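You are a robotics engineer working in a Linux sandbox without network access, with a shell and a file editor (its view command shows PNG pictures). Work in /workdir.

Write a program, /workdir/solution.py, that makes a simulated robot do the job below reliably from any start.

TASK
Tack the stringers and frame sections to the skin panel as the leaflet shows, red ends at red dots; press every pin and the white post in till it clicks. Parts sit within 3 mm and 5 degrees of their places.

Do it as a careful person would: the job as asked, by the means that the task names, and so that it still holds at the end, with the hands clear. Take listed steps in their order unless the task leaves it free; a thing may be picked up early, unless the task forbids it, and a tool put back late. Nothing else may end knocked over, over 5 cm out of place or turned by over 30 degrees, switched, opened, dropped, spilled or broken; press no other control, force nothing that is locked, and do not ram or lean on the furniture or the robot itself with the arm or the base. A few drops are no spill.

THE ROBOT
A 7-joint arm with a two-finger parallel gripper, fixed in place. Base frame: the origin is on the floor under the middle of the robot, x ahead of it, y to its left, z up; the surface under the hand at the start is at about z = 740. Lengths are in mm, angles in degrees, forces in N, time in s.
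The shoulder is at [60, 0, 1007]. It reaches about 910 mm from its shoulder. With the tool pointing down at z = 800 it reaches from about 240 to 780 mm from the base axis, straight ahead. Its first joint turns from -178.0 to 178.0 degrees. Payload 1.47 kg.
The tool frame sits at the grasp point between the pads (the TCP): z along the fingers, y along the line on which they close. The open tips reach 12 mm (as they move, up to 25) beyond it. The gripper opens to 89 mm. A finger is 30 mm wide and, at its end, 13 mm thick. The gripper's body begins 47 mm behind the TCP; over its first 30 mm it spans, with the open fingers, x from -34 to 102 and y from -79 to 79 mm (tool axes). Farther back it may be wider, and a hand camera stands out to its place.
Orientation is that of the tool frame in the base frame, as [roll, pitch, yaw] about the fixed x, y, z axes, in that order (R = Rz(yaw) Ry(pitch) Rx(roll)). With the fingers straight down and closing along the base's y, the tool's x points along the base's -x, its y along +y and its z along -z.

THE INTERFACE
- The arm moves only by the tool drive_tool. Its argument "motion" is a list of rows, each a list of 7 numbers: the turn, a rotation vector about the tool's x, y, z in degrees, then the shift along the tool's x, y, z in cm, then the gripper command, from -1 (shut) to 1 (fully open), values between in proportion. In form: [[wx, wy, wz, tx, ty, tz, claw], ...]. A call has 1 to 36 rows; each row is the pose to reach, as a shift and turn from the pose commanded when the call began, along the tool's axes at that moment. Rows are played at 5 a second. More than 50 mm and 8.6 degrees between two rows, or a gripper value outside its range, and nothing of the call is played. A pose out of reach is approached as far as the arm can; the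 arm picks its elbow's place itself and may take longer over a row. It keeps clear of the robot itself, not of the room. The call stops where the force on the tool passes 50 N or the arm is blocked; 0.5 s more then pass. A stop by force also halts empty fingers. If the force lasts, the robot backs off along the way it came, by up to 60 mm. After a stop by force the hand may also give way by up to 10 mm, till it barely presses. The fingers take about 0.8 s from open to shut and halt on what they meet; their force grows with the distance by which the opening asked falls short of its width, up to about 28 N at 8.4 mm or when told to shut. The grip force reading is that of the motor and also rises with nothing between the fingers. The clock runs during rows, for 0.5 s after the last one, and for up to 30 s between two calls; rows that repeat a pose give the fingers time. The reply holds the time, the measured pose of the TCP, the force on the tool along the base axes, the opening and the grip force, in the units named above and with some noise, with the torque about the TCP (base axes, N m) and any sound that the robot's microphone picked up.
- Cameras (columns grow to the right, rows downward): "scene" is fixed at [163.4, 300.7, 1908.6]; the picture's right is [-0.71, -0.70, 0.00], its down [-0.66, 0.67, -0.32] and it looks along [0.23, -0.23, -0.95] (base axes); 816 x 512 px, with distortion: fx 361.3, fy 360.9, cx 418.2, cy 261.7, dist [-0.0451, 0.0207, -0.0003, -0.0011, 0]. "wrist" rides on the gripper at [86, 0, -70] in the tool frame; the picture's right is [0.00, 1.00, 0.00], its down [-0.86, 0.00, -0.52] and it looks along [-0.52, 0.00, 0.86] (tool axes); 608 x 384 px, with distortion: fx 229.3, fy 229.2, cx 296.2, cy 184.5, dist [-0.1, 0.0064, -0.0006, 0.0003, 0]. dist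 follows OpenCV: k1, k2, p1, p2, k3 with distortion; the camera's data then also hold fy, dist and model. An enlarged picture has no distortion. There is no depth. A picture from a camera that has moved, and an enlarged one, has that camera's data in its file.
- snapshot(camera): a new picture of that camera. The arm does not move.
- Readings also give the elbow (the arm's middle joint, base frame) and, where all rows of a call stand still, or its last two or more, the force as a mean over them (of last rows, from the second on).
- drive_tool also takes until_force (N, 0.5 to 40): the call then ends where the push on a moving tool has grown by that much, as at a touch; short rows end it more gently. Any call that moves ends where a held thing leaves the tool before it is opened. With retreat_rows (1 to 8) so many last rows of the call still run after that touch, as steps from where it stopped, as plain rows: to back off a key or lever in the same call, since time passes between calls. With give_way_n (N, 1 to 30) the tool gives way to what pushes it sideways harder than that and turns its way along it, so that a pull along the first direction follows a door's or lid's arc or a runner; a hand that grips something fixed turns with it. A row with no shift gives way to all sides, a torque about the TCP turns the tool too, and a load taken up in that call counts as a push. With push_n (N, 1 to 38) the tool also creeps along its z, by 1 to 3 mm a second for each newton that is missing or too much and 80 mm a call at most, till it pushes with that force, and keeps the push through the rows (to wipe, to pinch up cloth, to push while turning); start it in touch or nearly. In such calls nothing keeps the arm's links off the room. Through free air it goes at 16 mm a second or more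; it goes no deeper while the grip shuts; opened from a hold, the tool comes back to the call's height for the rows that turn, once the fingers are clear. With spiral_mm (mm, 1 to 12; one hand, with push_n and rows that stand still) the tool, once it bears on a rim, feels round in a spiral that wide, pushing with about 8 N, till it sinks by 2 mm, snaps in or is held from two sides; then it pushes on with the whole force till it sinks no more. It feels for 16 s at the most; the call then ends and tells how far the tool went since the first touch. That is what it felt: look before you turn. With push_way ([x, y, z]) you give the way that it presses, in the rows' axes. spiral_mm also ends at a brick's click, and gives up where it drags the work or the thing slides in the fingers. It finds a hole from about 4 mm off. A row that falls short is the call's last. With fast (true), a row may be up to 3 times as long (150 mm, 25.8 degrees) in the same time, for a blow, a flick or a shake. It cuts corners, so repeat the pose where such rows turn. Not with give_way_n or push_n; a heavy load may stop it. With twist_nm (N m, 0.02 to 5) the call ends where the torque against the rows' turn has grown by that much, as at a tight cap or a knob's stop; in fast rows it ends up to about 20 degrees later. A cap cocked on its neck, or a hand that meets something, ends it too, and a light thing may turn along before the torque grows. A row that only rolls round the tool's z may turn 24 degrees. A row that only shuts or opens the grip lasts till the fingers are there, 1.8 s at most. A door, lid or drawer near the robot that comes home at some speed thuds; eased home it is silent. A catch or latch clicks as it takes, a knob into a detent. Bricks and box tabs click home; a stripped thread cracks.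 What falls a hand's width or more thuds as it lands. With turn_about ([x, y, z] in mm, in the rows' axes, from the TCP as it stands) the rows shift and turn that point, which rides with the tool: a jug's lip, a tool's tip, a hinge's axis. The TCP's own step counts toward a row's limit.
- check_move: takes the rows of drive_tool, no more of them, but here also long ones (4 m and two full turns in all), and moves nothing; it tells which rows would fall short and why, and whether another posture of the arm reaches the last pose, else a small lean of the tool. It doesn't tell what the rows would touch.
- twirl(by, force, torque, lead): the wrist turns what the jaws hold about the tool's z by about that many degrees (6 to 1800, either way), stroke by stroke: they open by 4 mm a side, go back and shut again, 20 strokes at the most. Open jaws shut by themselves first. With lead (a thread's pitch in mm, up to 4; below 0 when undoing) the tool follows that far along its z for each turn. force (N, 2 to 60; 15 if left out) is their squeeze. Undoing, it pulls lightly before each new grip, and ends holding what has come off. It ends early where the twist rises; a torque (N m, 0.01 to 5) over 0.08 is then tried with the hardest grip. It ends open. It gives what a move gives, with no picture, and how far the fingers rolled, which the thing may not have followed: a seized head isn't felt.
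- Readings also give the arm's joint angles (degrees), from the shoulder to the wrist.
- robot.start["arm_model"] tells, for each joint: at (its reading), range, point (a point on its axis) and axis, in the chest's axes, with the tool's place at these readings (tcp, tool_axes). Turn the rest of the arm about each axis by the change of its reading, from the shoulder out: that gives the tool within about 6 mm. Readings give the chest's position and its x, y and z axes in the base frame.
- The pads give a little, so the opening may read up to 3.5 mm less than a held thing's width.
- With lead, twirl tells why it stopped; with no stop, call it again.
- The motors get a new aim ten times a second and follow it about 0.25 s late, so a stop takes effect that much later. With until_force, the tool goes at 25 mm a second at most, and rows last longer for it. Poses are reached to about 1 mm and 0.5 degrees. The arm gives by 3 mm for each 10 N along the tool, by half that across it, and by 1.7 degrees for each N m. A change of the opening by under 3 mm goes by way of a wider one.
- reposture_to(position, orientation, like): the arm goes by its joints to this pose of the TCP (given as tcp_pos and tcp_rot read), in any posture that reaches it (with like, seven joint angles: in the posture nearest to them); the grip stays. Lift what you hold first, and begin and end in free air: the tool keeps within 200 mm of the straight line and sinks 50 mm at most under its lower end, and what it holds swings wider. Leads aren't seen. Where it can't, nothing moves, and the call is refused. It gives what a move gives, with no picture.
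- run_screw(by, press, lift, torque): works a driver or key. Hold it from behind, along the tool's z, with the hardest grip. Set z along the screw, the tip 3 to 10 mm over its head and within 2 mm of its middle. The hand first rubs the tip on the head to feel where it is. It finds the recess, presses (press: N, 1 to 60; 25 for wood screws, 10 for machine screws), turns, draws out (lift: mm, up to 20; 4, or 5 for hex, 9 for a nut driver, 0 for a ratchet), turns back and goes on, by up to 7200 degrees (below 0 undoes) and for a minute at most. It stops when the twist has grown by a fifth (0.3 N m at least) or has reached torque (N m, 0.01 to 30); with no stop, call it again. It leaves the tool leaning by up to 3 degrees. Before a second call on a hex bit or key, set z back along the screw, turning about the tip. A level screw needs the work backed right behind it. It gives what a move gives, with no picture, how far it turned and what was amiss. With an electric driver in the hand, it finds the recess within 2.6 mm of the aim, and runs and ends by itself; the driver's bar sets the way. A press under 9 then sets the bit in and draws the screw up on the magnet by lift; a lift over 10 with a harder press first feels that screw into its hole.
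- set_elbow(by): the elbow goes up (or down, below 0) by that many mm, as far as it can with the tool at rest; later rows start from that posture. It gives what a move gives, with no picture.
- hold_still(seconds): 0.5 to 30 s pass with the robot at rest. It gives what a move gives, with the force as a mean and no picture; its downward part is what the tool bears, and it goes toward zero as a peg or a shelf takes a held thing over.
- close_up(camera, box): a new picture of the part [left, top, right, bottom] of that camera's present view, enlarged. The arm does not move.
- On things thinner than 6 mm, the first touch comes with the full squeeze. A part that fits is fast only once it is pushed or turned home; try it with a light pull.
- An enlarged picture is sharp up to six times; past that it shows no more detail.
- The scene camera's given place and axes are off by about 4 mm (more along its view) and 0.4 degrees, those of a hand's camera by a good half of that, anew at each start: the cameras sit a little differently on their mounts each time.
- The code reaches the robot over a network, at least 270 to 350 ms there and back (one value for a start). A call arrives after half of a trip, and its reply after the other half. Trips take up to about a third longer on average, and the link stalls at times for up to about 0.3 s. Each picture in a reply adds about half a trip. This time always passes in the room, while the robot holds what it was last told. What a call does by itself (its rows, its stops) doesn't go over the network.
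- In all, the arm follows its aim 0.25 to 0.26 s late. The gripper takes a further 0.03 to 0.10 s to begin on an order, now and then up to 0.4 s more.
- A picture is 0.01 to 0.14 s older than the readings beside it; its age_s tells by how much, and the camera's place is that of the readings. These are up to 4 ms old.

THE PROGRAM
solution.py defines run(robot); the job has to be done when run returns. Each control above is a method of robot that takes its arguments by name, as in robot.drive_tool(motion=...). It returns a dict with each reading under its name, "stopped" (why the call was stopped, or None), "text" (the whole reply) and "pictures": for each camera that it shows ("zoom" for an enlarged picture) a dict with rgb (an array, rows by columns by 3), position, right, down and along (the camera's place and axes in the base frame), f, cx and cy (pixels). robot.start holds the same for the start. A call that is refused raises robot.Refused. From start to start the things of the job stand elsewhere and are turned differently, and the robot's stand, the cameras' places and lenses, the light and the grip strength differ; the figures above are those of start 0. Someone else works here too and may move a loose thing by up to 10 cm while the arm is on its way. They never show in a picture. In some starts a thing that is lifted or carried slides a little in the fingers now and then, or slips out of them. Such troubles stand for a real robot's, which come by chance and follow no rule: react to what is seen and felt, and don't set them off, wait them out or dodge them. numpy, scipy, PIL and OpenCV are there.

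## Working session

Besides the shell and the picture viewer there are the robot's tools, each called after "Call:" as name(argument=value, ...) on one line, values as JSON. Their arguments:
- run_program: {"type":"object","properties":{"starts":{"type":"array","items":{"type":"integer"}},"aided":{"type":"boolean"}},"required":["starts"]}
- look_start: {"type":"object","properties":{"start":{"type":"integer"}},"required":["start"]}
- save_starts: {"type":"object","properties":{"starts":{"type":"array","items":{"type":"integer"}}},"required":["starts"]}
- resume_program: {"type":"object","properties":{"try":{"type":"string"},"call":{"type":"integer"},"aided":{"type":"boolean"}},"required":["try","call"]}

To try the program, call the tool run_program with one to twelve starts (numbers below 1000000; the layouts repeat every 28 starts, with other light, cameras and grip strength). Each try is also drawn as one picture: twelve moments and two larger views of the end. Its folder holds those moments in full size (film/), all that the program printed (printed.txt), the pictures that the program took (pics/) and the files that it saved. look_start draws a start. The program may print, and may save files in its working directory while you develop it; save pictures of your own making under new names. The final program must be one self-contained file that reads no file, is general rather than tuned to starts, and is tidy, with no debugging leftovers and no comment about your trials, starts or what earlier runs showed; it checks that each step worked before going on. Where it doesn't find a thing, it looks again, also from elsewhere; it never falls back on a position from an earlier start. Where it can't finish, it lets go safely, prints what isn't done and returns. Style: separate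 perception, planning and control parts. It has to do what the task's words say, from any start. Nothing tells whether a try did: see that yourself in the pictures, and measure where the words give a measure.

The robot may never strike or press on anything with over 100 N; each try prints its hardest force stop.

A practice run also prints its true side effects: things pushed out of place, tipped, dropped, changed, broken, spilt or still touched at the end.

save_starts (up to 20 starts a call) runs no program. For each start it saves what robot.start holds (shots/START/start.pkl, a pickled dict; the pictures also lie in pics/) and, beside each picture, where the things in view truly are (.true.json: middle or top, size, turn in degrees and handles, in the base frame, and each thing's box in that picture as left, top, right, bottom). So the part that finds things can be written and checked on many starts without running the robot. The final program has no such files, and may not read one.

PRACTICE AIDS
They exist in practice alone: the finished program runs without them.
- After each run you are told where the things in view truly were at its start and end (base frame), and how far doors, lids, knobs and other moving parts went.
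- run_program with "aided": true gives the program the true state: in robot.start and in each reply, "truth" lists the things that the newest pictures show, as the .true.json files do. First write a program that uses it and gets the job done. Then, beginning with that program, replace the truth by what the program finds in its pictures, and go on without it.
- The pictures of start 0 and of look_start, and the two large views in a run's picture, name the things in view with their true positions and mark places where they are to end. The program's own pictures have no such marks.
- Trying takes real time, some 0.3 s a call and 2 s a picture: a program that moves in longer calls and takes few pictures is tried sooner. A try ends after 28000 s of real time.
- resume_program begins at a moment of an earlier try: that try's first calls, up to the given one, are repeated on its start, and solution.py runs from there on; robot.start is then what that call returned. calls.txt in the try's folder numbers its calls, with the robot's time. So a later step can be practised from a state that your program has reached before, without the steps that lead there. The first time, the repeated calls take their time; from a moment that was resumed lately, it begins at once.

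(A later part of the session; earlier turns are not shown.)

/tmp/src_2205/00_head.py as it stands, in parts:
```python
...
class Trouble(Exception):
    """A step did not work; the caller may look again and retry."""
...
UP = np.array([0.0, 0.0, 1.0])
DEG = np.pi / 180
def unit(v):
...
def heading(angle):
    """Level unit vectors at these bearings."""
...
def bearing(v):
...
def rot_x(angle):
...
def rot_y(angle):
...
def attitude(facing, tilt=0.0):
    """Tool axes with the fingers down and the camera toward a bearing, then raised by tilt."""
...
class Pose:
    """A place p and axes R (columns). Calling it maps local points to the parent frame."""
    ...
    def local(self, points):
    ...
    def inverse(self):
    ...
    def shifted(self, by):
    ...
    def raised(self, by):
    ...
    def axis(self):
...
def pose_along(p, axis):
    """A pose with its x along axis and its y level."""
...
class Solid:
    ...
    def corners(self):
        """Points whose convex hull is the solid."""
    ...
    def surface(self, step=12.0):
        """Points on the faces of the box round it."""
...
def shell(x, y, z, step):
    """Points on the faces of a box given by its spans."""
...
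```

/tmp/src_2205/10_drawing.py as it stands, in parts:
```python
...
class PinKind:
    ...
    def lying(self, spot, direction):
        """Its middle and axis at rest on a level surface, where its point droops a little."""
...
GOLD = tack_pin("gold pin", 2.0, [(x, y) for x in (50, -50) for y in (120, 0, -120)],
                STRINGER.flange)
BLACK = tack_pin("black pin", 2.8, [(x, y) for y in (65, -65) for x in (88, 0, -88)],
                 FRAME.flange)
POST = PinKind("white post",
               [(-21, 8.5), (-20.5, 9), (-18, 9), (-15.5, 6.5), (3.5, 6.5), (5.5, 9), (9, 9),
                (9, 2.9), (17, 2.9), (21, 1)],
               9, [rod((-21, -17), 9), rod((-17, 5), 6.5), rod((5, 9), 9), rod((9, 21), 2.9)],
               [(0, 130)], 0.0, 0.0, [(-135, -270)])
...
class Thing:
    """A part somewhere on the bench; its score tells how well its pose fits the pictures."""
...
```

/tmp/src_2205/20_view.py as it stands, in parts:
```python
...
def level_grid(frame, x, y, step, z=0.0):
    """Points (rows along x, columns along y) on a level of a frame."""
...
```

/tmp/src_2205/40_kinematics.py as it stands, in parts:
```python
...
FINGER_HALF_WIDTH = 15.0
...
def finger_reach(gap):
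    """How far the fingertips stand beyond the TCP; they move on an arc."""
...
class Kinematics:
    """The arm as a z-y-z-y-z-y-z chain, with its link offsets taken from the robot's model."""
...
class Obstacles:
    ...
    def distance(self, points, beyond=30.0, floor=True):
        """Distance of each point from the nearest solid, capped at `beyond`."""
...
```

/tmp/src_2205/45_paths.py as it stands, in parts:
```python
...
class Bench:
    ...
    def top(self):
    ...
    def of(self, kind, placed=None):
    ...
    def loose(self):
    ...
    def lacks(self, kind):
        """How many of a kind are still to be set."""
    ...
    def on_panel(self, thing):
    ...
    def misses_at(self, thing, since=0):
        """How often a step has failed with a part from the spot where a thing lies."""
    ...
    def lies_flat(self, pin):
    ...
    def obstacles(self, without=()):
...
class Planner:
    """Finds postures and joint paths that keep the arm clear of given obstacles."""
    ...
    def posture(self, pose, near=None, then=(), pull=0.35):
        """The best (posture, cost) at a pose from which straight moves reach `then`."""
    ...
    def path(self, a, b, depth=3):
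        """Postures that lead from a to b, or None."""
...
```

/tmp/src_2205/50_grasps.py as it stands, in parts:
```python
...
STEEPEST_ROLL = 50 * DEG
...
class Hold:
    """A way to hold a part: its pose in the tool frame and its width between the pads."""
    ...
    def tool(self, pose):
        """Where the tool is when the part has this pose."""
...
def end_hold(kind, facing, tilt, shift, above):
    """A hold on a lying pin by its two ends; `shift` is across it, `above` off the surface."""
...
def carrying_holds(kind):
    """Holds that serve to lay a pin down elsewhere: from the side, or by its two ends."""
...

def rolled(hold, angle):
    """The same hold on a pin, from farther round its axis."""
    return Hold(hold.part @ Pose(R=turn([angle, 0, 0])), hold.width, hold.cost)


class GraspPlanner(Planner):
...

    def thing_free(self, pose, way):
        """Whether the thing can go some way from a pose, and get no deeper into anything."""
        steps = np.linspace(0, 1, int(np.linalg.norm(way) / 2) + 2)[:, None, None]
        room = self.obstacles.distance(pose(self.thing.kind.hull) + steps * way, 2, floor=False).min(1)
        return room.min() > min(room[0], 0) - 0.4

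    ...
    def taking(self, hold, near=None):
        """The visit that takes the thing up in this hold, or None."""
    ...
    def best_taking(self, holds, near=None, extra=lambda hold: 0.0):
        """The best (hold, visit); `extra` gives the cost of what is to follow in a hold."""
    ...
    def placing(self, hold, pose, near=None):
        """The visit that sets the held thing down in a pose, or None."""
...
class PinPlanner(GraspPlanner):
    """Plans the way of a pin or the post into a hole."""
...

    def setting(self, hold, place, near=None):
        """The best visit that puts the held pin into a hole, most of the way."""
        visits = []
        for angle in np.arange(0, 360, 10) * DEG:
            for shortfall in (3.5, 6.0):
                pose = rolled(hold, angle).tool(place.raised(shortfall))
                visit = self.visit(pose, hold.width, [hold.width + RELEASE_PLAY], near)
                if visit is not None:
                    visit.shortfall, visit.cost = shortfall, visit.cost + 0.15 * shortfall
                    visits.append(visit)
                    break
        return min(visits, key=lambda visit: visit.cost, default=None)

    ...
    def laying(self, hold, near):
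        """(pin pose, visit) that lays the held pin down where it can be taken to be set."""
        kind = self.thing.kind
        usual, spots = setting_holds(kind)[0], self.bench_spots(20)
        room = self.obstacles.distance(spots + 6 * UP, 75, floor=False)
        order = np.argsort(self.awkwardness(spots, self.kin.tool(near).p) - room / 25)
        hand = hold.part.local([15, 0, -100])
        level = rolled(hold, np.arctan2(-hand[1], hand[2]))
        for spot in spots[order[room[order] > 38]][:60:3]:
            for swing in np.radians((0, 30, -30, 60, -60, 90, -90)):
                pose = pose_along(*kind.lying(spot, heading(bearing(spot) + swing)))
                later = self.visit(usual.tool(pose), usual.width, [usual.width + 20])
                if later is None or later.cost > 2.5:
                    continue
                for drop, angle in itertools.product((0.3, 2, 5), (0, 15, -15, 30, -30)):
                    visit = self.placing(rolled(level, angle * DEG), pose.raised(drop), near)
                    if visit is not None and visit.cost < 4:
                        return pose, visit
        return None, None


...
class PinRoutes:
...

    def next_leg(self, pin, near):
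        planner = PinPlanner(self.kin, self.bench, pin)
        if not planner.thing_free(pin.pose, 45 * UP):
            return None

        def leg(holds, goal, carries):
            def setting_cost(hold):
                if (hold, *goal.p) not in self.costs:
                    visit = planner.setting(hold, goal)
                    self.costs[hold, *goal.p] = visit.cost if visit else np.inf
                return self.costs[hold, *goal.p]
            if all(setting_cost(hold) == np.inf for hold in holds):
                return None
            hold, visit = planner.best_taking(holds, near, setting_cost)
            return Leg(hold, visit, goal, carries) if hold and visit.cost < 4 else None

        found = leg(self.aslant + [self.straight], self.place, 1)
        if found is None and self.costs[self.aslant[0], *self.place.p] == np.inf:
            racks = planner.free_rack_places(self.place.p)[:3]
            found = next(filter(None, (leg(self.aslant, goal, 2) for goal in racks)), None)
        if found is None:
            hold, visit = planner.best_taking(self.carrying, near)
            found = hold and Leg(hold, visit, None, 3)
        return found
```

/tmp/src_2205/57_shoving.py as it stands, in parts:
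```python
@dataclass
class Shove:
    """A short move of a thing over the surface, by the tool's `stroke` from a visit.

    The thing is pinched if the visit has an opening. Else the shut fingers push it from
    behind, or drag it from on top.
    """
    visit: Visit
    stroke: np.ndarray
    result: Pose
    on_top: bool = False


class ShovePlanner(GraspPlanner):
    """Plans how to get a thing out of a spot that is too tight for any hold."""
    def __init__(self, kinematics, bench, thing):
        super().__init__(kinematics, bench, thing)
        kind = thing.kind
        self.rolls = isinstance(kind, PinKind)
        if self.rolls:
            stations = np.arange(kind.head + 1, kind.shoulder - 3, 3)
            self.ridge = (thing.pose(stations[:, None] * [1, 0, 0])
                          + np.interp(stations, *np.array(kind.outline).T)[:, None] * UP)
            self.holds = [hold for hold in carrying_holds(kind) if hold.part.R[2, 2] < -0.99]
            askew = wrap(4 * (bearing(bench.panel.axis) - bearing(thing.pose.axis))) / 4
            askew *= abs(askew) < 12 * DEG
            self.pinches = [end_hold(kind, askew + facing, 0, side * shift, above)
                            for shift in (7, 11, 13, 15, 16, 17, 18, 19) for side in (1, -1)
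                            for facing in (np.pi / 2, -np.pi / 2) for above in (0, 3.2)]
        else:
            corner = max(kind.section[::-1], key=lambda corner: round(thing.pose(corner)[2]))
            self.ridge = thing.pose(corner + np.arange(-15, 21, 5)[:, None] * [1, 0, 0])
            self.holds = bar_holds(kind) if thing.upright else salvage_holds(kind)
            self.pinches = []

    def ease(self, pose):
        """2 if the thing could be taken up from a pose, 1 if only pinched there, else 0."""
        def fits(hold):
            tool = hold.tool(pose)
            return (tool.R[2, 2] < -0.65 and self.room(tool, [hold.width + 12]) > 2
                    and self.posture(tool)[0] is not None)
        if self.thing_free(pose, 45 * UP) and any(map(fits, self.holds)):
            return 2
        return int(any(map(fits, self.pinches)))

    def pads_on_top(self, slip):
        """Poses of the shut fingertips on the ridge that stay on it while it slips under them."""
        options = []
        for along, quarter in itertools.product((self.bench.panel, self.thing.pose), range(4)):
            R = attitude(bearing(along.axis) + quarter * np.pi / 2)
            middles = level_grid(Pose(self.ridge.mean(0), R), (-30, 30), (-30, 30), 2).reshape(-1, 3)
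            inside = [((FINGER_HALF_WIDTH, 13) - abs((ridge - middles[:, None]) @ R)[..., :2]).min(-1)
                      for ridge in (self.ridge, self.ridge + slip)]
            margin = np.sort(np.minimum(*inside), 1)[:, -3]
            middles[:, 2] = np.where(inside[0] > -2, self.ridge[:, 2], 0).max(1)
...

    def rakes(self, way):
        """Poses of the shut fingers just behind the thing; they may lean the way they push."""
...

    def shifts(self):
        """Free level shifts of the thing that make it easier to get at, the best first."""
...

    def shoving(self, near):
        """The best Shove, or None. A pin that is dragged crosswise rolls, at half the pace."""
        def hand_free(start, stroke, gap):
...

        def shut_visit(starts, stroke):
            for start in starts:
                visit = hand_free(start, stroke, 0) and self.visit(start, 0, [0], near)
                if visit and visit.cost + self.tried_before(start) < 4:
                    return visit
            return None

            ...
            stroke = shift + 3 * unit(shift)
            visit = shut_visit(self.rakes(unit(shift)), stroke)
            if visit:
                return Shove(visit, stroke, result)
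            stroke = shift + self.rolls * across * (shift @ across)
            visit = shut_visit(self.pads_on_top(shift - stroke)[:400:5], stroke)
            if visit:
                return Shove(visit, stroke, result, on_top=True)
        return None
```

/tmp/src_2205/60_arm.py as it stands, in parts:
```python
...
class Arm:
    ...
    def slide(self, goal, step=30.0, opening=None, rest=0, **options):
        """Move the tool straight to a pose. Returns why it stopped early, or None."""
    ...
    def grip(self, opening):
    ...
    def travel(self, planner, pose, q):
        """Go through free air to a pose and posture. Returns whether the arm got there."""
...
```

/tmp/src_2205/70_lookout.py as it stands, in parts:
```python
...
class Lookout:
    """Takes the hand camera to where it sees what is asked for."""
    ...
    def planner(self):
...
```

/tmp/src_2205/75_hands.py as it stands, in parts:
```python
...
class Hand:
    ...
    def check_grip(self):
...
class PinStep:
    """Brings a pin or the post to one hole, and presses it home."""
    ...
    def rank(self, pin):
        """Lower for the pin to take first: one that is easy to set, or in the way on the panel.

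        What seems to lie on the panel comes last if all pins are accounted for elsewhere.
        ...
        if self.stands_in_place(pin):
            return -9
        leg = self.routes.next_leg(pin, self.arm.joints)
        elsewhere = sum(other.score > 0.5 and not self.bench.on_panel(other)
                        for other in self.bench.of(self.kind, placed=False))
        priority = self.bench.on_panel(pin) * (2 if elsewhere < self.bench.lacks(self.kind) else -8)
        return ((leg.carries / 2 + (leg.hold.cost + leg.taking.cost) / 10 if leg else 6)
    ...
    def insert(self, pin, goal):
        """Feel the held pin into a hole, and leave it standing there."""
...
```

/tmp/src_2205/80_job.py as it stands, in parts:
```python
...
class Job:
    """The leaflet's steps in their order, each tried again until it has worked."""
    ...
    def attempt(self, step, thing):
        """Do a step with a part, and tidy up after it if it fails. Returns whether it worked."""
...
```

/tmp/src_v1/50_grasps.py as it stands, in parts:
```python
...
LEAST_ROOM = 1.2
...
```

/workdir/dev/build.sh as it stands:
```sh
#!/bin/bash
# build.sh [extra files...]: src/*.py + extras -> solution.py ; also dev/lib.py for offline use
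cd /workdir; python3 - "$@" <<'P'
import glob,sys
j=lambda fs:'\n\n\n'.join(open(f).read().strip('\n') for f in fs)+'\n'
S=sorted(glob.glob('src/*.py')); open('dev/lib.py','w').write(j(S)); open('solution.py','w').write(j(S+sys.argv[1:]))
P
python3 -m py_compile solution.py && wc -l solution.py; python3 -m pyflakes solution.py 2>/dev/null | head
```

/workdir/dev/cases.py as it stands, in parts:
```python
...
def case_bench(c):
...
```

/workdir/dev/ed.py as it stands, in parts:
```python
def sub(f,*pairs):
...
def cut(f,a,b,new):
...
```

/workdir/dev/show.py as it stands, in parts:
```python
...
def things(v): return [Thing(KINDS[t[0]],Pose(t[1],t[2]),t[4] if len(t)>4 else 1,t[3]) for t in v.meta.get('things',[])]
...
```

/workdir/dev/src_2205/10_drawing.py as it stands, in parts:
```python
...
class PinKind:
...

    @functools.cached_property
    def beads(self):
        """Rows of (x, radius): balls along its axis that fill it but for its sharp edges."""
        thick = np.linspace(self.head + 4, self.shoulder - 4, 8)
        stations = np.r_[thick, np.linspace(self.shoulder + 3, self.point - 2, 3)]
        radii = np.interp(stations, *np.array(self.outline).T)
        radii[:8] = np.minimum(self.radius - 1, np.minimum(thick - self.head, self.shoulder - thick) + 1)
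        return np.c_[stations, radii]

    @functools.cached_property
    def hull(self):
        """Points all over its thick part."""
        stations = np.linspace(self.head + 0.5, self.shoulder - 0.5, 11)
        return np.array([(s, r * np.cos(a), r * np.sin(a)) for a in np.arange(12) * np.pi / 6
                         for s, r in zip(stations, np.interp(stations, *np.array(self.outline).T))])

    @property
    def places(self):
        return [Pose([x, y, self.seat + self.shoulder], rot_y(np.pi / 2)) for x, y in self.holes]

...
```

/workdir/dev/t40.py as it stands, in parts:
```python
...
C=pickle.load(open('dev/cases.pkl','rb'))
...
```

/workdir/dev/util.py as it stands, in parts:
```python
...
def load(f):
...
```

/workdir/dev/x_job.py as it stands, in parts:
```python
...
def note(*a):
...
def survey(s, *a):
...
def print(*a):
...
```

View /workdir/runs/055_start182/film.png

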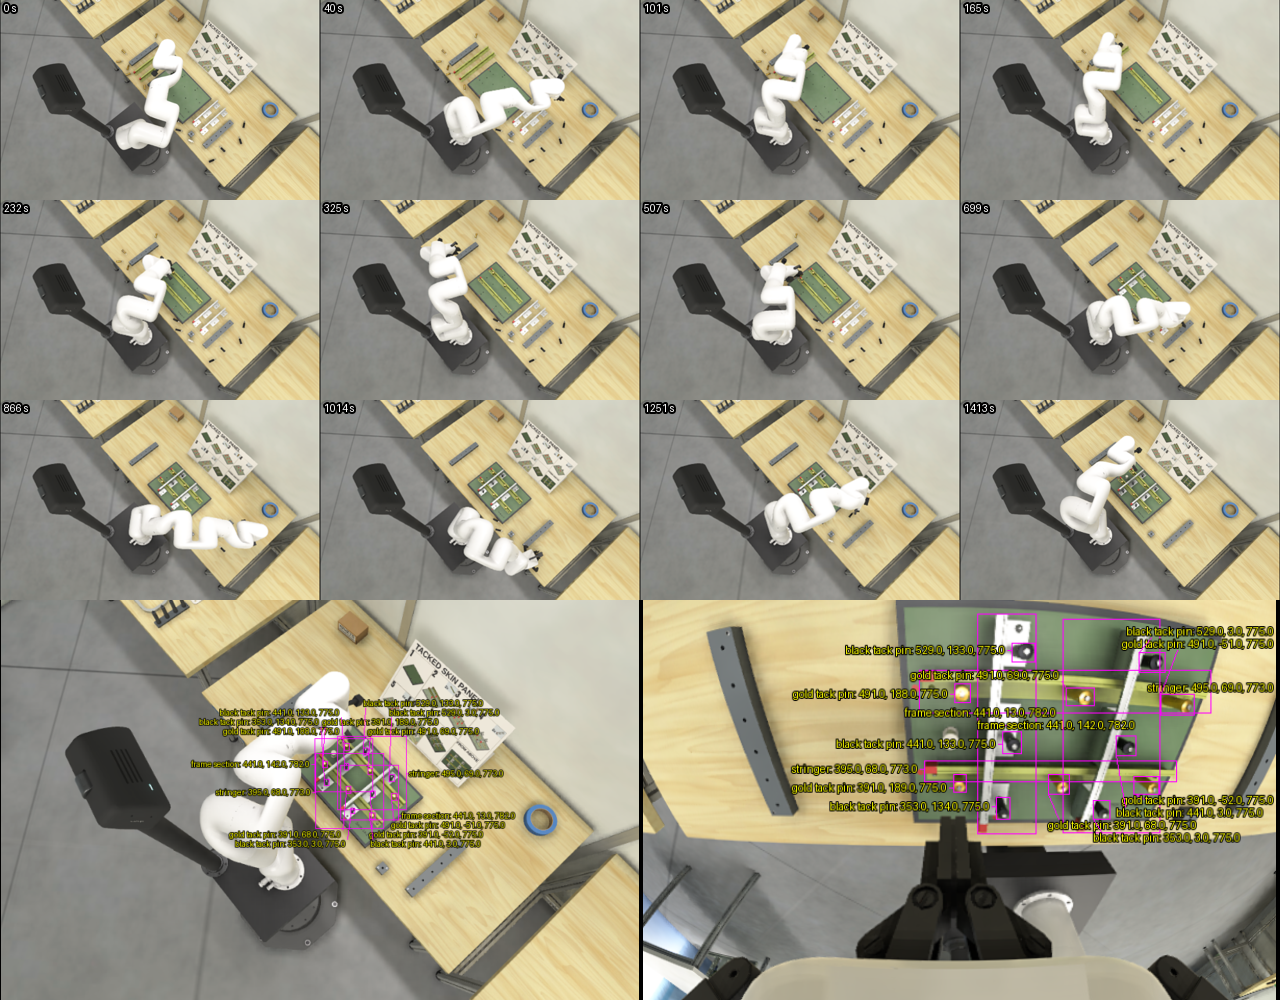

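```bash
cd /workdir && cat > /tmp/e5.py <<'E'
import sys; sys.path.insert(0,'dev')
from ed import *
sub('src/50_grasps.py','''def rolled(hold, angle):''','''@functools.cache
def nipping_holds(kind):
    """Holds with any edge or corner of the pads on any stretch of a pin's thick part."""
    holds, width = [], 2 * kind.radius
    stations = np.arange(kind.head + 0.5, kind.shoulder - 3)
    side, tip = FINGER_HALF_WIDTH - 3.5, finger_reach(width) - 3.5
    marks = ([(x, 0, tip) for x in np.linspace(-side, side, 5)]
             + [(x, 0, tip - back) for x in (-side, side) for back in (7, 14)])
    for slant, mark, station in itertools.product(np.arange(0, 360, 15) * DEG, marks, stations[2::6]):
        R = attitude(0, slant)
        part = Pose([station, 0, 0] - R @ mark, R).inverse()
        x, _, z = part(stations[:, None] * [1, 0, 0]).T
        held = stations[(abs(x) < side + 2) & (z < tip + 2)]
        if z.min() > tip - 35:
            holds.append(Hold(part, width, 2 + 12 / len(held) + abs(held.mean() - kind.balance) / 20))
    return holds


def rolled(hold, angle):''',
'''    def setting(self, hold, place, near=None):
''','''    def nipping(self, near):
        """The best (hold, visit) by whatever part of the pin sticks out of a tight spot."""
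        holds, options = nipping_holds(self.thing.kind), []
        gap = holds[0].width + min(self.PLAY)
        tip = finger_reach(gap)
        finger = shell((-FINGER_HALF_WIDTH, FINGER_HALF_WIDTH), (gap / 2, gap / 2 + 13), (tip - 30, tip), 8)
        fingers = np.array([hold.part.local(np.vstack([finger, finger * [1, -1, 1]])) for hold in holds])
        axes = np.array([hold.part.R.T for hold in holds])
        for angle in np.arange(0, 360, 15) * DEG:
            pose = self.thing.pose @ Pose(R=rot_x(-angle))
            _, level, down = (pose.R @ axes)[:, 2].T
            for i in np.nonzero((down < -0.5) & (abs(level) < np.sin(STEEPEST_ROLL)))[0]:
                room = self.obstacles.distance(pose(fingers[i]), 4).min()
                if room > LEAST_ROOM:
                    options.append((holds[i].cost + down[i] - room / 2, rolled(holds[i], angle)))
        for _, hold in sorted(options, key=lambda option: option[0])[:400]:
            visit = self.taking(hold, near)
            if visit is not None and visit.cost < 4:
                return hold, visit
        return None, None

    def setting(self, hold, place, near=None):
''')
cut('src/50_grasps.py','''        for spot in spots[order[room[order] > 38]][:60:3]:''','''@dataclass
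class Leg''','''        for pitch, spot, swing in itertools.product(
                np.radians((0, 25, -25, 50, -50)), spots[order[room[order] > 38]][:60:3],
                np.radians((0, 30, -30, 60, -60, 90, -90))):
            pose = pose_along(*kind.lying(spot, heading(bearing(spot) + swing)))
            later = self.visit(usual.tool(pose), usual.width, [usual.width + 20])
            if later is None or later.cost > 2.5:
                continue
            leaning = pose @ Pose(R=rot_y(pitch))
            sunk = max(0.0, self.bench.top - Thing(kind, leaning).corners[:, 2].min()) * bool(pitch)
            for drop, angle in itertools.product((0.3, 2, 5), (0, 15, -15, 30, -30)):
                visit = self.placing(rolled(level, angle * DEG), leaning.raised(sunk + drop), near)
                if visit is not None and visit.cost < 4:
                    return pose, visit
        return None, None


''')
sub('src/50_grasps.py','''            hold, visit = planner.best_taking(self.carrying, near)
''','''            hold, visit = planner.best_taking(self.carrying, near)
            if (hold is None or visit.cost > 4) and not self.bench.lies_flat(pin):
                hold, visit = planner.nipping(near)
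''','''    def thing_free(self, pose, way):''','''    def thing_free(self, pose, way, slack=0.4):''','min(room[0], 0) - 0.4','min(room[0], 0) - slack')
cut('src/57_shoving.py','    def ease(self, pose):','    def pads_on_top','''    def frees(self, shift):
        """Whether the thing could be taken up after a shift."""
        key = tuple(np.round(shift / 3))
        if key not in self.freeing:
            pose = self.thing.pose.shifted(shift)
            self.freeing[key] = self.thing_free(pose, 45 * UP) and any(
                tool.R[2, 2] < -0.65 and self.room(tool, [hold.width + 12]) > 2
                and self.posture(tool)[0] is not None
                for hold in self.holds for tool in [hold.tool(pose)])
        return self.freeing[key]

''')
cut('src/57_shoving.py','    def shifts(self):','    def shoving','''    def slides(self, start, lengths):
        """The free level shifts of these lengths, from a shifted pose, the shortest first."""
        pose = self.thing.pose.shifted(start + 1.8 * UP)
        ways = heading(bearing(self.bench.panel.axis) + np.arange(16) * np.pi / 8)
        if not self.rolls and self.thing.upright:
            ways = ways[ways @ pose.R[:, 1] <= 0]
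        for length in lengths:
            ways = [way for way in ways if self.thing_free(pose, length * way, 1.0)]
            yield from (length * way for way in ways)

    def shifts(self):
        """Shifts to try, the best first.

        They free the thing, or go part of the way, or lead to where a second one frees it.
        Failing that, any shift is better than none.
        """
        slides = list(self.slides(np.zeros(3), (12, 18, 26, 38, 60, 90, 130)))
        yield from filter(self.frees, slides)
        for length, shift in itertools.product((9, 5), list(filter(self.frees, slides))[:6]):
            yield length * unit(shift)
        yield from (first for first in slides[:40] if any(
            self.frees(first + second) for second in self.slides(first, (12, 24, 40))))
        yield from self.slides(np.zeros(3), (8, 16))

''')
sub('src/57_shoving.py','''            self.holds = [hold for hold in carrying_holds(kind) if hold.part.R[2, 2] < -0.99]
''','''            self.holds = [hold for hold in carrying_holds(kind)
                          if hold.part.R[2, 2] < -0.99 and hold.cost < 2.1]
''','''            self.pinches = [end_hold(kind, askew + facing, 0, side * shift, above)
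                            for shift in (7, 11, 13, 15, 16, 17, 18, 19) for side in (1, -1)
                            for facing in (np.pi / 2, -np.pi / 2) for above in (0, 3.2)]
''','''            self.pinches = sorted(carrying_holds(kind), key=lambda hold: hold.cost) + [
                end_hold(kind, askew + facing, 0, side * shift, above)
                for shift in (7, 11, 13, 15, 16, 17, 18, 19) for side in (1, -1)
                for facing in (np.pi / 2, -np.pi / 2) for above in (0, 3.2)]
''','''        self.rolls = isinstance(kind, PinKind)
''','''        self.rolls = isinstance(kind, PinKind)
        self.freeing = {}
''')
E
python3 /tmp/e5.py && dev/build.sh dev/x_log.py dev/x_job.py && cat > dev/t46.py <<'E'
import sys,time; sys.path.insert(0,'dev')
from t40 import *
kin={}
def setup(i):
    c=C[i]; b=case_bench(c); s=int(c['run'].split('start')[1])%28
    st=pickle.load(open(f'/workdir/shots/{s}/start.pkl','rb')); pin=Thing(KINDS[c['kind']],pose_along(*c['fit'])); b.things.append(pin)
    return Kinematics(st),b,pin,np.radians(st['joint angles'])
def solve(kin,b,pin,q):
    tag=''; t0=time.time()
    for _ in range(7):
        g=PinPlanner(kin,b,pin); free=g.thing_free(pin.pose,45*UP); h,v=g.best_taking(carrying_holds(pin.kind),q) if free else (None,None)
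        if free and not h and not b.lies_flat(pin):
            h,v=g.nipping(q); tag+='N'*bool(h)
        if h: tag+='%.1f'%h.cost+('' if g.laying(h,q)[1] else '!lay'); break
        sh=ShovePlanner(kin,b,pin).shoving(q)
        if sh is None: tag+='X'; break
        b.failed_grips.append(sh.visit.pose)
        tag+=('P' if sh.visit.opening else 'D' if sh.on_top else 'R')+'(%d,%d)'%tuple(((sh.result.p-pin.pose.p)@b.panel.R)[:2].round()); pin.pose=sh.result
    return tag+(' %ds'%(time.time()-t0) if time.time()-t0>15 else '')
if __name__=='__main__':
  for i in map(int,sys.argv[1:]) if sys.argv[1:] else range(len(C)):
    s=setup(i); print(f'{i}{s[2].kind.name[0]}',solve(*s),end=' | ',flush=True)
E
(timeout 550 python3 dev/t46.py 15 19 28 31 33 35 42 43 54 > /tmp/a.txt 2>&1 &  timeout 550 python3 dev/t46.py 0 5 6 13 14 20 22 23 29 32 38 50 51 55 > /tmp/b.txt 2>&1; wait); cat /tmp/a.txt; echo; cat /tmp/b.txt
```

```text
3162 solution.py
15b D(3,8)D(5,11)0.0 18s | 19b D(12,0)D(0,-9)D(0,-12)0.0 31s | 28b N3.9 | 31b D(-12,0)D(-7,17)0.2 20s | 33b D(3,8)D(9,0)D(18,0)0.3 | 35w P(8,0)P(8,0)D(8,0)D(8,0)D(8,0)D(8,0)D(-3,7) 26s | 42b D(0,26)D(-9,0)D(-12,0)1.6 35s | 43b D(-3,-8)D(-5,-11)0.4 19s | 54b X 43s | 
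0g P(12,0)0.6 | 5b D(-18,18)0.2 | 6b D(-55,23)0.2 | 13b D(-13,13)0.9 | 14b D(-23,55)0.2 | 20b P(-17,7)0.9 | 22g D(0,130)0.0 | 23g P(12,0)1.8 | 29b P(-5,11)0.9 | 32b D(23,-55)0.2 | 38g D(12,0)2.0 | 50b D(18,-18)0.0 | 51b D(18,-18)0.2 | 55b D(0,18)0.3 | 
```

```bash
cd /workdir && cat > /tmp/e6.py <<'E'
import sys; sys.path.insert(0,'dev')
from ed import *
cut('src/57_shoving.py','    def pads_on_top(self, slip):','    def rakes','''    def tips_on_top(self, slip, gap):
        """Tool poses with a fingertip on the ridge that stays on it while it slips under it.

        Shut fingers make one broad tip; of open ones, a single finger is used.
        """
        options, half = [], np.array([FINGER_HALF_WIDTH, 6.5 if gap else 13])
        tip = [0, gap / 2 + 6.5 * bool(gap), finger_reach(gap)]
        for along, quarter in itertools.product((self.bench.panel, self.thing.pose), range(4)):
            R = attitude(bearing(along.axis) + quarter * np.pi / 2)
            middles = level_grid(Pose(self.ridge.mean(0), R), (-30, 30), (-30, 30), 2).reshape(-1, 3)
            inside = [(half - abs((ridge - middles[:, None]) @ R)[..., :2]).min(-1)
                      for ridge in (self.ridge, self.ridge + slip)]
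            margin = np.sort(np.minimum(*inside), 1)[:, -3]
            middles[:, 2] = np.where(inside[0] > -2, self.ridge[:, 2], 0).max(1)
            rim = shell(*np.c_[-half, half], (0, 0), 4) @ R.T
            useful = np.nonzero(margin > -1.5)[0]
            room = np.min([self.obstacles.distance(middles[useful, None] + rim + height * UP, 6)
                           for height in (0, 7, 25)], (0, 2)) if len(useful) else []
            options += [(min(margin[i], 6) + min(space, 3), Pose(middles[i] - R @ tip, R))
                        for i, space in zip(useful, room) if space > LEAST_ROOM]
        return [pose for _, pose in sorted(options, key=lambda option: -option[0])]

''')
sub('src/57_shoving.py','''        def shut_visit(starts, stroke):
            for start in starts:
                visit = hand_free(start, stroke, 0) and self.visit(start, 0, [0], near)
''','''        def first_visit(starts, stroke, gap):
            for start in starts:
                visit = hand_free(start, stroke, gap) and self.visit(start, gap, [gap], near)
''','''            visit = shut_visit(self.rakes(unit(shift)), stroke)
''','''            visit = first_visit(self.rakes(unit(shift)), stroke, 0)
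''','''            visit = shut_visit(self.pads_on_top(shift - stroke)[:400:5], stroke)
            if visit:
                return Shove(visit, stroke, result, on_top=True)
''','''            for gap in (0, 36, 76):
                visit = first_visit(self.tips_on_top(shift - stroke, gap)[:300:5], stroke, gap)
                if visit:
                    return Shove(visit, stroke, result, on_top=True)
''','''    The thing is pinched if the visit has an opening. Else the shut fingers push it from
    behind, or drag it from on top.
''','''    It is dragged by a fingertip on top; or else pinched, if the visit has an opening, or
    pushed from behind by the shut fingers.
''')
E
python3 /tmp/e6.py && dev/build.sh dev/x_log.py dev/x_job.py; (timeout 550 python3 dev/t46.py 15 19 28 31 33 35 42 43 54 > /tmp/a.txt 2>&1 &  timeout 550 python3 dev/t46.py 0 5 6 13 14 20 22 23 29 32 38 50 51 55 > /tmp/b.txt 2>&1; wait); cat /tmp/a.txt; echo; cat /tmp/b.txt; cat dev/x_log.py
```

```text
3167 solution.py
15b D(3,8)D(5,11)0.0 16s | 19b D(12,0)D(0,-9)D(0,-12)0.0 29s | 28b N3.9 | 31b D(-12,0)D(-7,17)0.2 19s | 33b D(3,8)D(9,0)D(18,0)0.3 | 35w P(8,0)P(8,0)D(8,0)D(8,0)D(8,0)D(8,0)D(-3,7) 25s | 42b D(0,26)D(-9,0)D(-12,0)1.6 36s | 43b D(-3,-8)D(-5,-11)0.4 19s | 54b P(3,-8)D(15,-35)0.0 23s | 
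0g P(12,0)0.6 | 5b D(-18,18)0.2 | 6b D(-55,23)0.2 | 13b D(-13,13)0.9 | 14b D(-23,55)0.2 | 20b P(-17,7)0.9 | 22g D(0,130)0.0 | 23g P(12,0)1.8 | 29b P(-5,11)0.9 | 32b D(23,-55)0.2 | 38g D(12,0)2.0 | 50b D(18,-18)0.0 | 51b D(18,-18)0.2 | 55b D(0,18)0.3 | 

import json, time
class Logged:
    """dev wrapper: logs calls, refusals and picture metadata"""
    def __init__(s, robot):
        s.r = robot; s.log = {'pics': [], 'refused': [], 'calls': []}; s.tag = ''; s.last = robot.start; s.truth = {}; s.n = 0
    def __getattr__(s, k):
        a = getattr(s.r, k)
        if k in ('start', 'Refused'): return a
        def call(**kw):
            s.n += 1
            try:
                r = a(**kw)
            except s.r.Refused as e:
                s.log['refused'].append(dict(n=s.n, k=k, kw=kw, q=s.last['joint angles'], why=str(e)))
                raise
            if k == 'check_move': return r
            if 'tcp_pos' in r: s.last = r
            s.log['calls'].append(dict(n=s.n, k=k, tag=s.tag, kw={x: (y if x != 'motion' else [len(y), y[-1]]) for x, y in kw.items()}, **{x: r.get(x) for x in ('time', 'tcp_pos', 'tcp_rot', 'contact_force', 'mean force', 'ft_torque', 'finger_gap', 'finger_force', 'joint angles', 'stopped', 'heard')}))
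            if k in ('close_up', 'snapshot'):
                s.log['pics'].append(dict(n=s.n, tag=s.tag, truth=r.get('truth'), pos=s.last['tcp_pos'], rot=s.last['tcp_rot'], gap=s.last['finger_gap']))
            return r
        return call
    def save(s): json.dump(s.log, open('log.json', 'w'))

import traceback
def guarded(f):
    def run(robot):
        robot = Logged(robot); t0 = time.time(); c0 = time.process_time()
        try: f(robot)
        except Exception as e:
            open('error.txt', 'w').write(traceback.format_exc()); print('EXC', repr(e), traceback.extract_tb(e.__traceback__)[-1].lineno)
        robot.save()
        print('wall', round(time.time() - t0), 'cpu', round(time.process_time() - c0), 'refused', len(robot.log['refused']))
    return run
```

```bash
cd /workdir && cat > /tmp/e7.py <<'E'
import sys; sys.path.insert(0,'dev')
from ed import *
sub('src/50_grasps.py','''        def leg(holds, goal, carries):
            def setting_cost(hold):
                if (hold, *goal.p) not in self.costs:
                    visit = planner.setting(hold, goal)
                    self.costs[hold, *goal.p] = visit.cost if visit else np.inf
                return self.costs[hold, *goal.p]
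            if all(setting_cost(hold) == np.inf for hold in holds):
                return None
            hold, visit = planner.best_taking(holds, near, setting_cost)
''','''        def leg(holds, goal, carries):
            setting_cost = functools.partial(self.setting_cost, planner, goal)
            if all(setting_cost(hold) == np.inf for hold in holds):
                return None
            hold, visit = planner.best_taking(holds, near, setting_cost)
''','''        if found is None and self.costs[self.aslant[0], *self.place.p] == np.inf:
''','''        if found is None and self.setting_cost(planner, self.place, self.aslant[0]) == np.inf:
''','''    def next_leg(self, pin, near):
''','''    def setting_cost(self, planner, goal, hold):
        """The cost of setting a pin in a hold, kept for as long as nothing moves near the goal."""
        near = [tuple(thing.pose.p.round()) for thing in self.bench.loose()
                if thing is not planner.thing and np.linalg.norm(thing.pose.p - goal.p) < 100]
        key = (hold, *goal.p, *near)
        if key not in self.costs:
            visit = planner.setting(hold, goal)
            self.costs[key] = visit.cost if visit else np.inf
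        return self.costs[key]

    def next_leg(self, pin, near):
''')
sub('src/75_hands.py','(2 if elsewhere < self.bench.lacks(self.kind) else -8)','(8 if elsewhere < self.bench.lacks(self.kind) else -8)',
'''        """Lower for the pin to take first: one that is easy to set, or in the way on the panel.
''','''        """Lower for the pin to take first: one that is in the way on the panel, else an easy one.
''','            return -9\n','            return -np.inf\n')
E
python3 /tmp/e7.py; cat > dev/x_panel.py <<'E'
DROPS = {GOLD: 2, BLACK: 6, POST: 1}
SEED = 2
HOPELESS = []
_inspect = Lookout.inspect_pin
def inspect(s, pin):
    if not s.bench.on_panel(pin): return _inspect(s, pin)
    r = s.arm.robot; r.tag = 'case'
    try: pin = _inspect(s, pin); return pin
    finally:
        r.tag = 'truth'; T = r.snapshot(camera='wrist').get('truth') or []; r.tag = ''
        T = [t for t in T if pin.kind.name[:4] in t['name']]
        if T:
            t = min(T, key=lambda t: np.linalg.norm(t['centre'] - pin.pose.p))
            note('\n  err', np.linalg.norm(np.array(t['centre']) + [0, 0, s.bench.top - 740] - pin.pose.p), 'tilt', int(t['tilt']), int(np.arccos(-pin.pose.axis[2]) / DEG))
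Lookout.inspect_pin = inspect
_insert = PinStep.insert
def insert(s, pin, goal):
    h = s.hand; b = s.bench; arm = s.arm
    if not hasattr(h, 'rng'): h.rng = np.random.default_rng(int(abs(b.panel.p[1]) * 1e5) + SEED); h.dooms = {}
    if h.dooms.get(s.kind, 0) >= DROPS[s.kind] or getattr(s, 'dropped', 0) or (s.kind is GOLD and h.rng.random() > 0.4) or goal is not s.place: return _insert(s, pin, goal)
    visit = h.planner(pin).setting(h.hold, goal, arm.joints)
    if visit is None: return _insert(s, pin, goal)
    planner = Planner(arm.kin, b.obstacles([pin]), h.hold.part(np.vstack([x.surface() for x in pin.kind.solids])))
    for _ in range(20):
        pose = Pose(b.panel([h.rng.uniform(-90, 90), h.rng.uniform(-140, 140), 112]), visit.pose.R)
        q, _ = planner.posture(pose, arm.joints)
        if q is not None and arm.travel(planner, pose, q): break
    h.check_grip(); h.dooms[s.kind] = h.dooms.get(s.kind, 0) + 1; s.dropped = 1
    note('\nCHAOS', s.kind.name[:5], *b.panel.local(arm.pose.p).round().astype(int))
    arm.slide(arm.aim, 14, arm.gap + 22, rest=2); arm.grip(0); h.check_grip()
PinStep.insert = insert
def fill(s, step):
    earlier = len(s.bench.misses); n0 = s.arm.robot.n
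    for round_ in range(3):
        if round_: s.lookout.survey()
        for _ in range(10):
            things = [t for t in s.bench.of(step.kind, placed=False) if s.bench.misses_at(t, earlier) < 2 + round_ and not any(np.linalg.norm(t.pose.p - p) < 20 for p in HOPELESS)]
            if not things or s.arm.robot.n - n0 > 450: break
            if s.attempt(step, min(things, key=step.rank)): return
    note('\nGAVE UP')
    if isinstance(step.kind, BarKind) or step.kind is GOLD: raise Trouble('gave up')
    HOPELESS.extend(t.pose.p for t in s.bench.loose() if s.bench.on_panel(t))
    s.bench.things.append(Thing(step.kind, step.place.raised(-200), placed=True))
Job.fill = fill
E
dev/build.sh dev/x_log.py dev/x_job.py dev/x_panel.py; cat dev/t5.py | head -30
```

```text
3219 solution.py
import sys,time; sys.path.insert(0,'dev')
from lib import *; from util import *
def true_bench(s,bars=False):
    st=pickle.load(open(f'/workdir/shots/{s}/start.pkl','rb')); P=true_panel(s); P.p[2]=762; b=Bench(P); b.leaflet=LEAFLET.at(Pose([255,-20,BENCH_Z]))
    T={}
    for c in ('scene','wrist'):
        for t in json.load(open(f'/workdir/shots/{s}/pics/000_{c}.true.json'))['things']: T[tuple(t['centre'])]=t
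    for t in T.values():
        if 'pin' in t['name'] or 'post' in t['name']:
            k,p=true_pin(t)
            if t['tilt']>=86 and t['tilt']<=91 and p.p[2]<751: p=pose_along(*k.lying(np.r_[p.p[:2],740],p.axis))
            b.things.append(Thing(k,p))
    return Kinematics(st),b,np.radians(st['joint angles'])
if __name__=='__main__':
  for s in map(int,sys.argv[1:]):
    kin,b,q=true_bench(s); P=b.panel; out=[]; worst=0
    for kind in ORDER:
        for place in kind.places:
            place=P@place
            if isinstance(kind,BarKind): b.things.append(Thing(kind,place,placed=True)); continue
            L=b.of(kind,False); t0=time.time()
            if not L: b.things.append(Thing(kind,pose_along(*kind.lying(P([-60,300,BENCH_Z]),P.axis)))); L=b.of(kind,False)
            R=PinRoutes(kin,b,kind,place)
            legs=[(R.next_leg(t,q),t) for t in L]; worst=max(worst,time.time()-t0)
            leg,th=min(legs,key=lambda x:x[0].carries/2+(x[0].hold.cost+x[0].taking.cost)/10 if x[0] else 6)
            tag=''
            for _ in range(4):
                if leg is None: tag+='X'+str(P.local(th.pose.p).round()); break
                tag+='XDRS'[leg.carries]
                g=PinPlanner(kin,b,th)
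```

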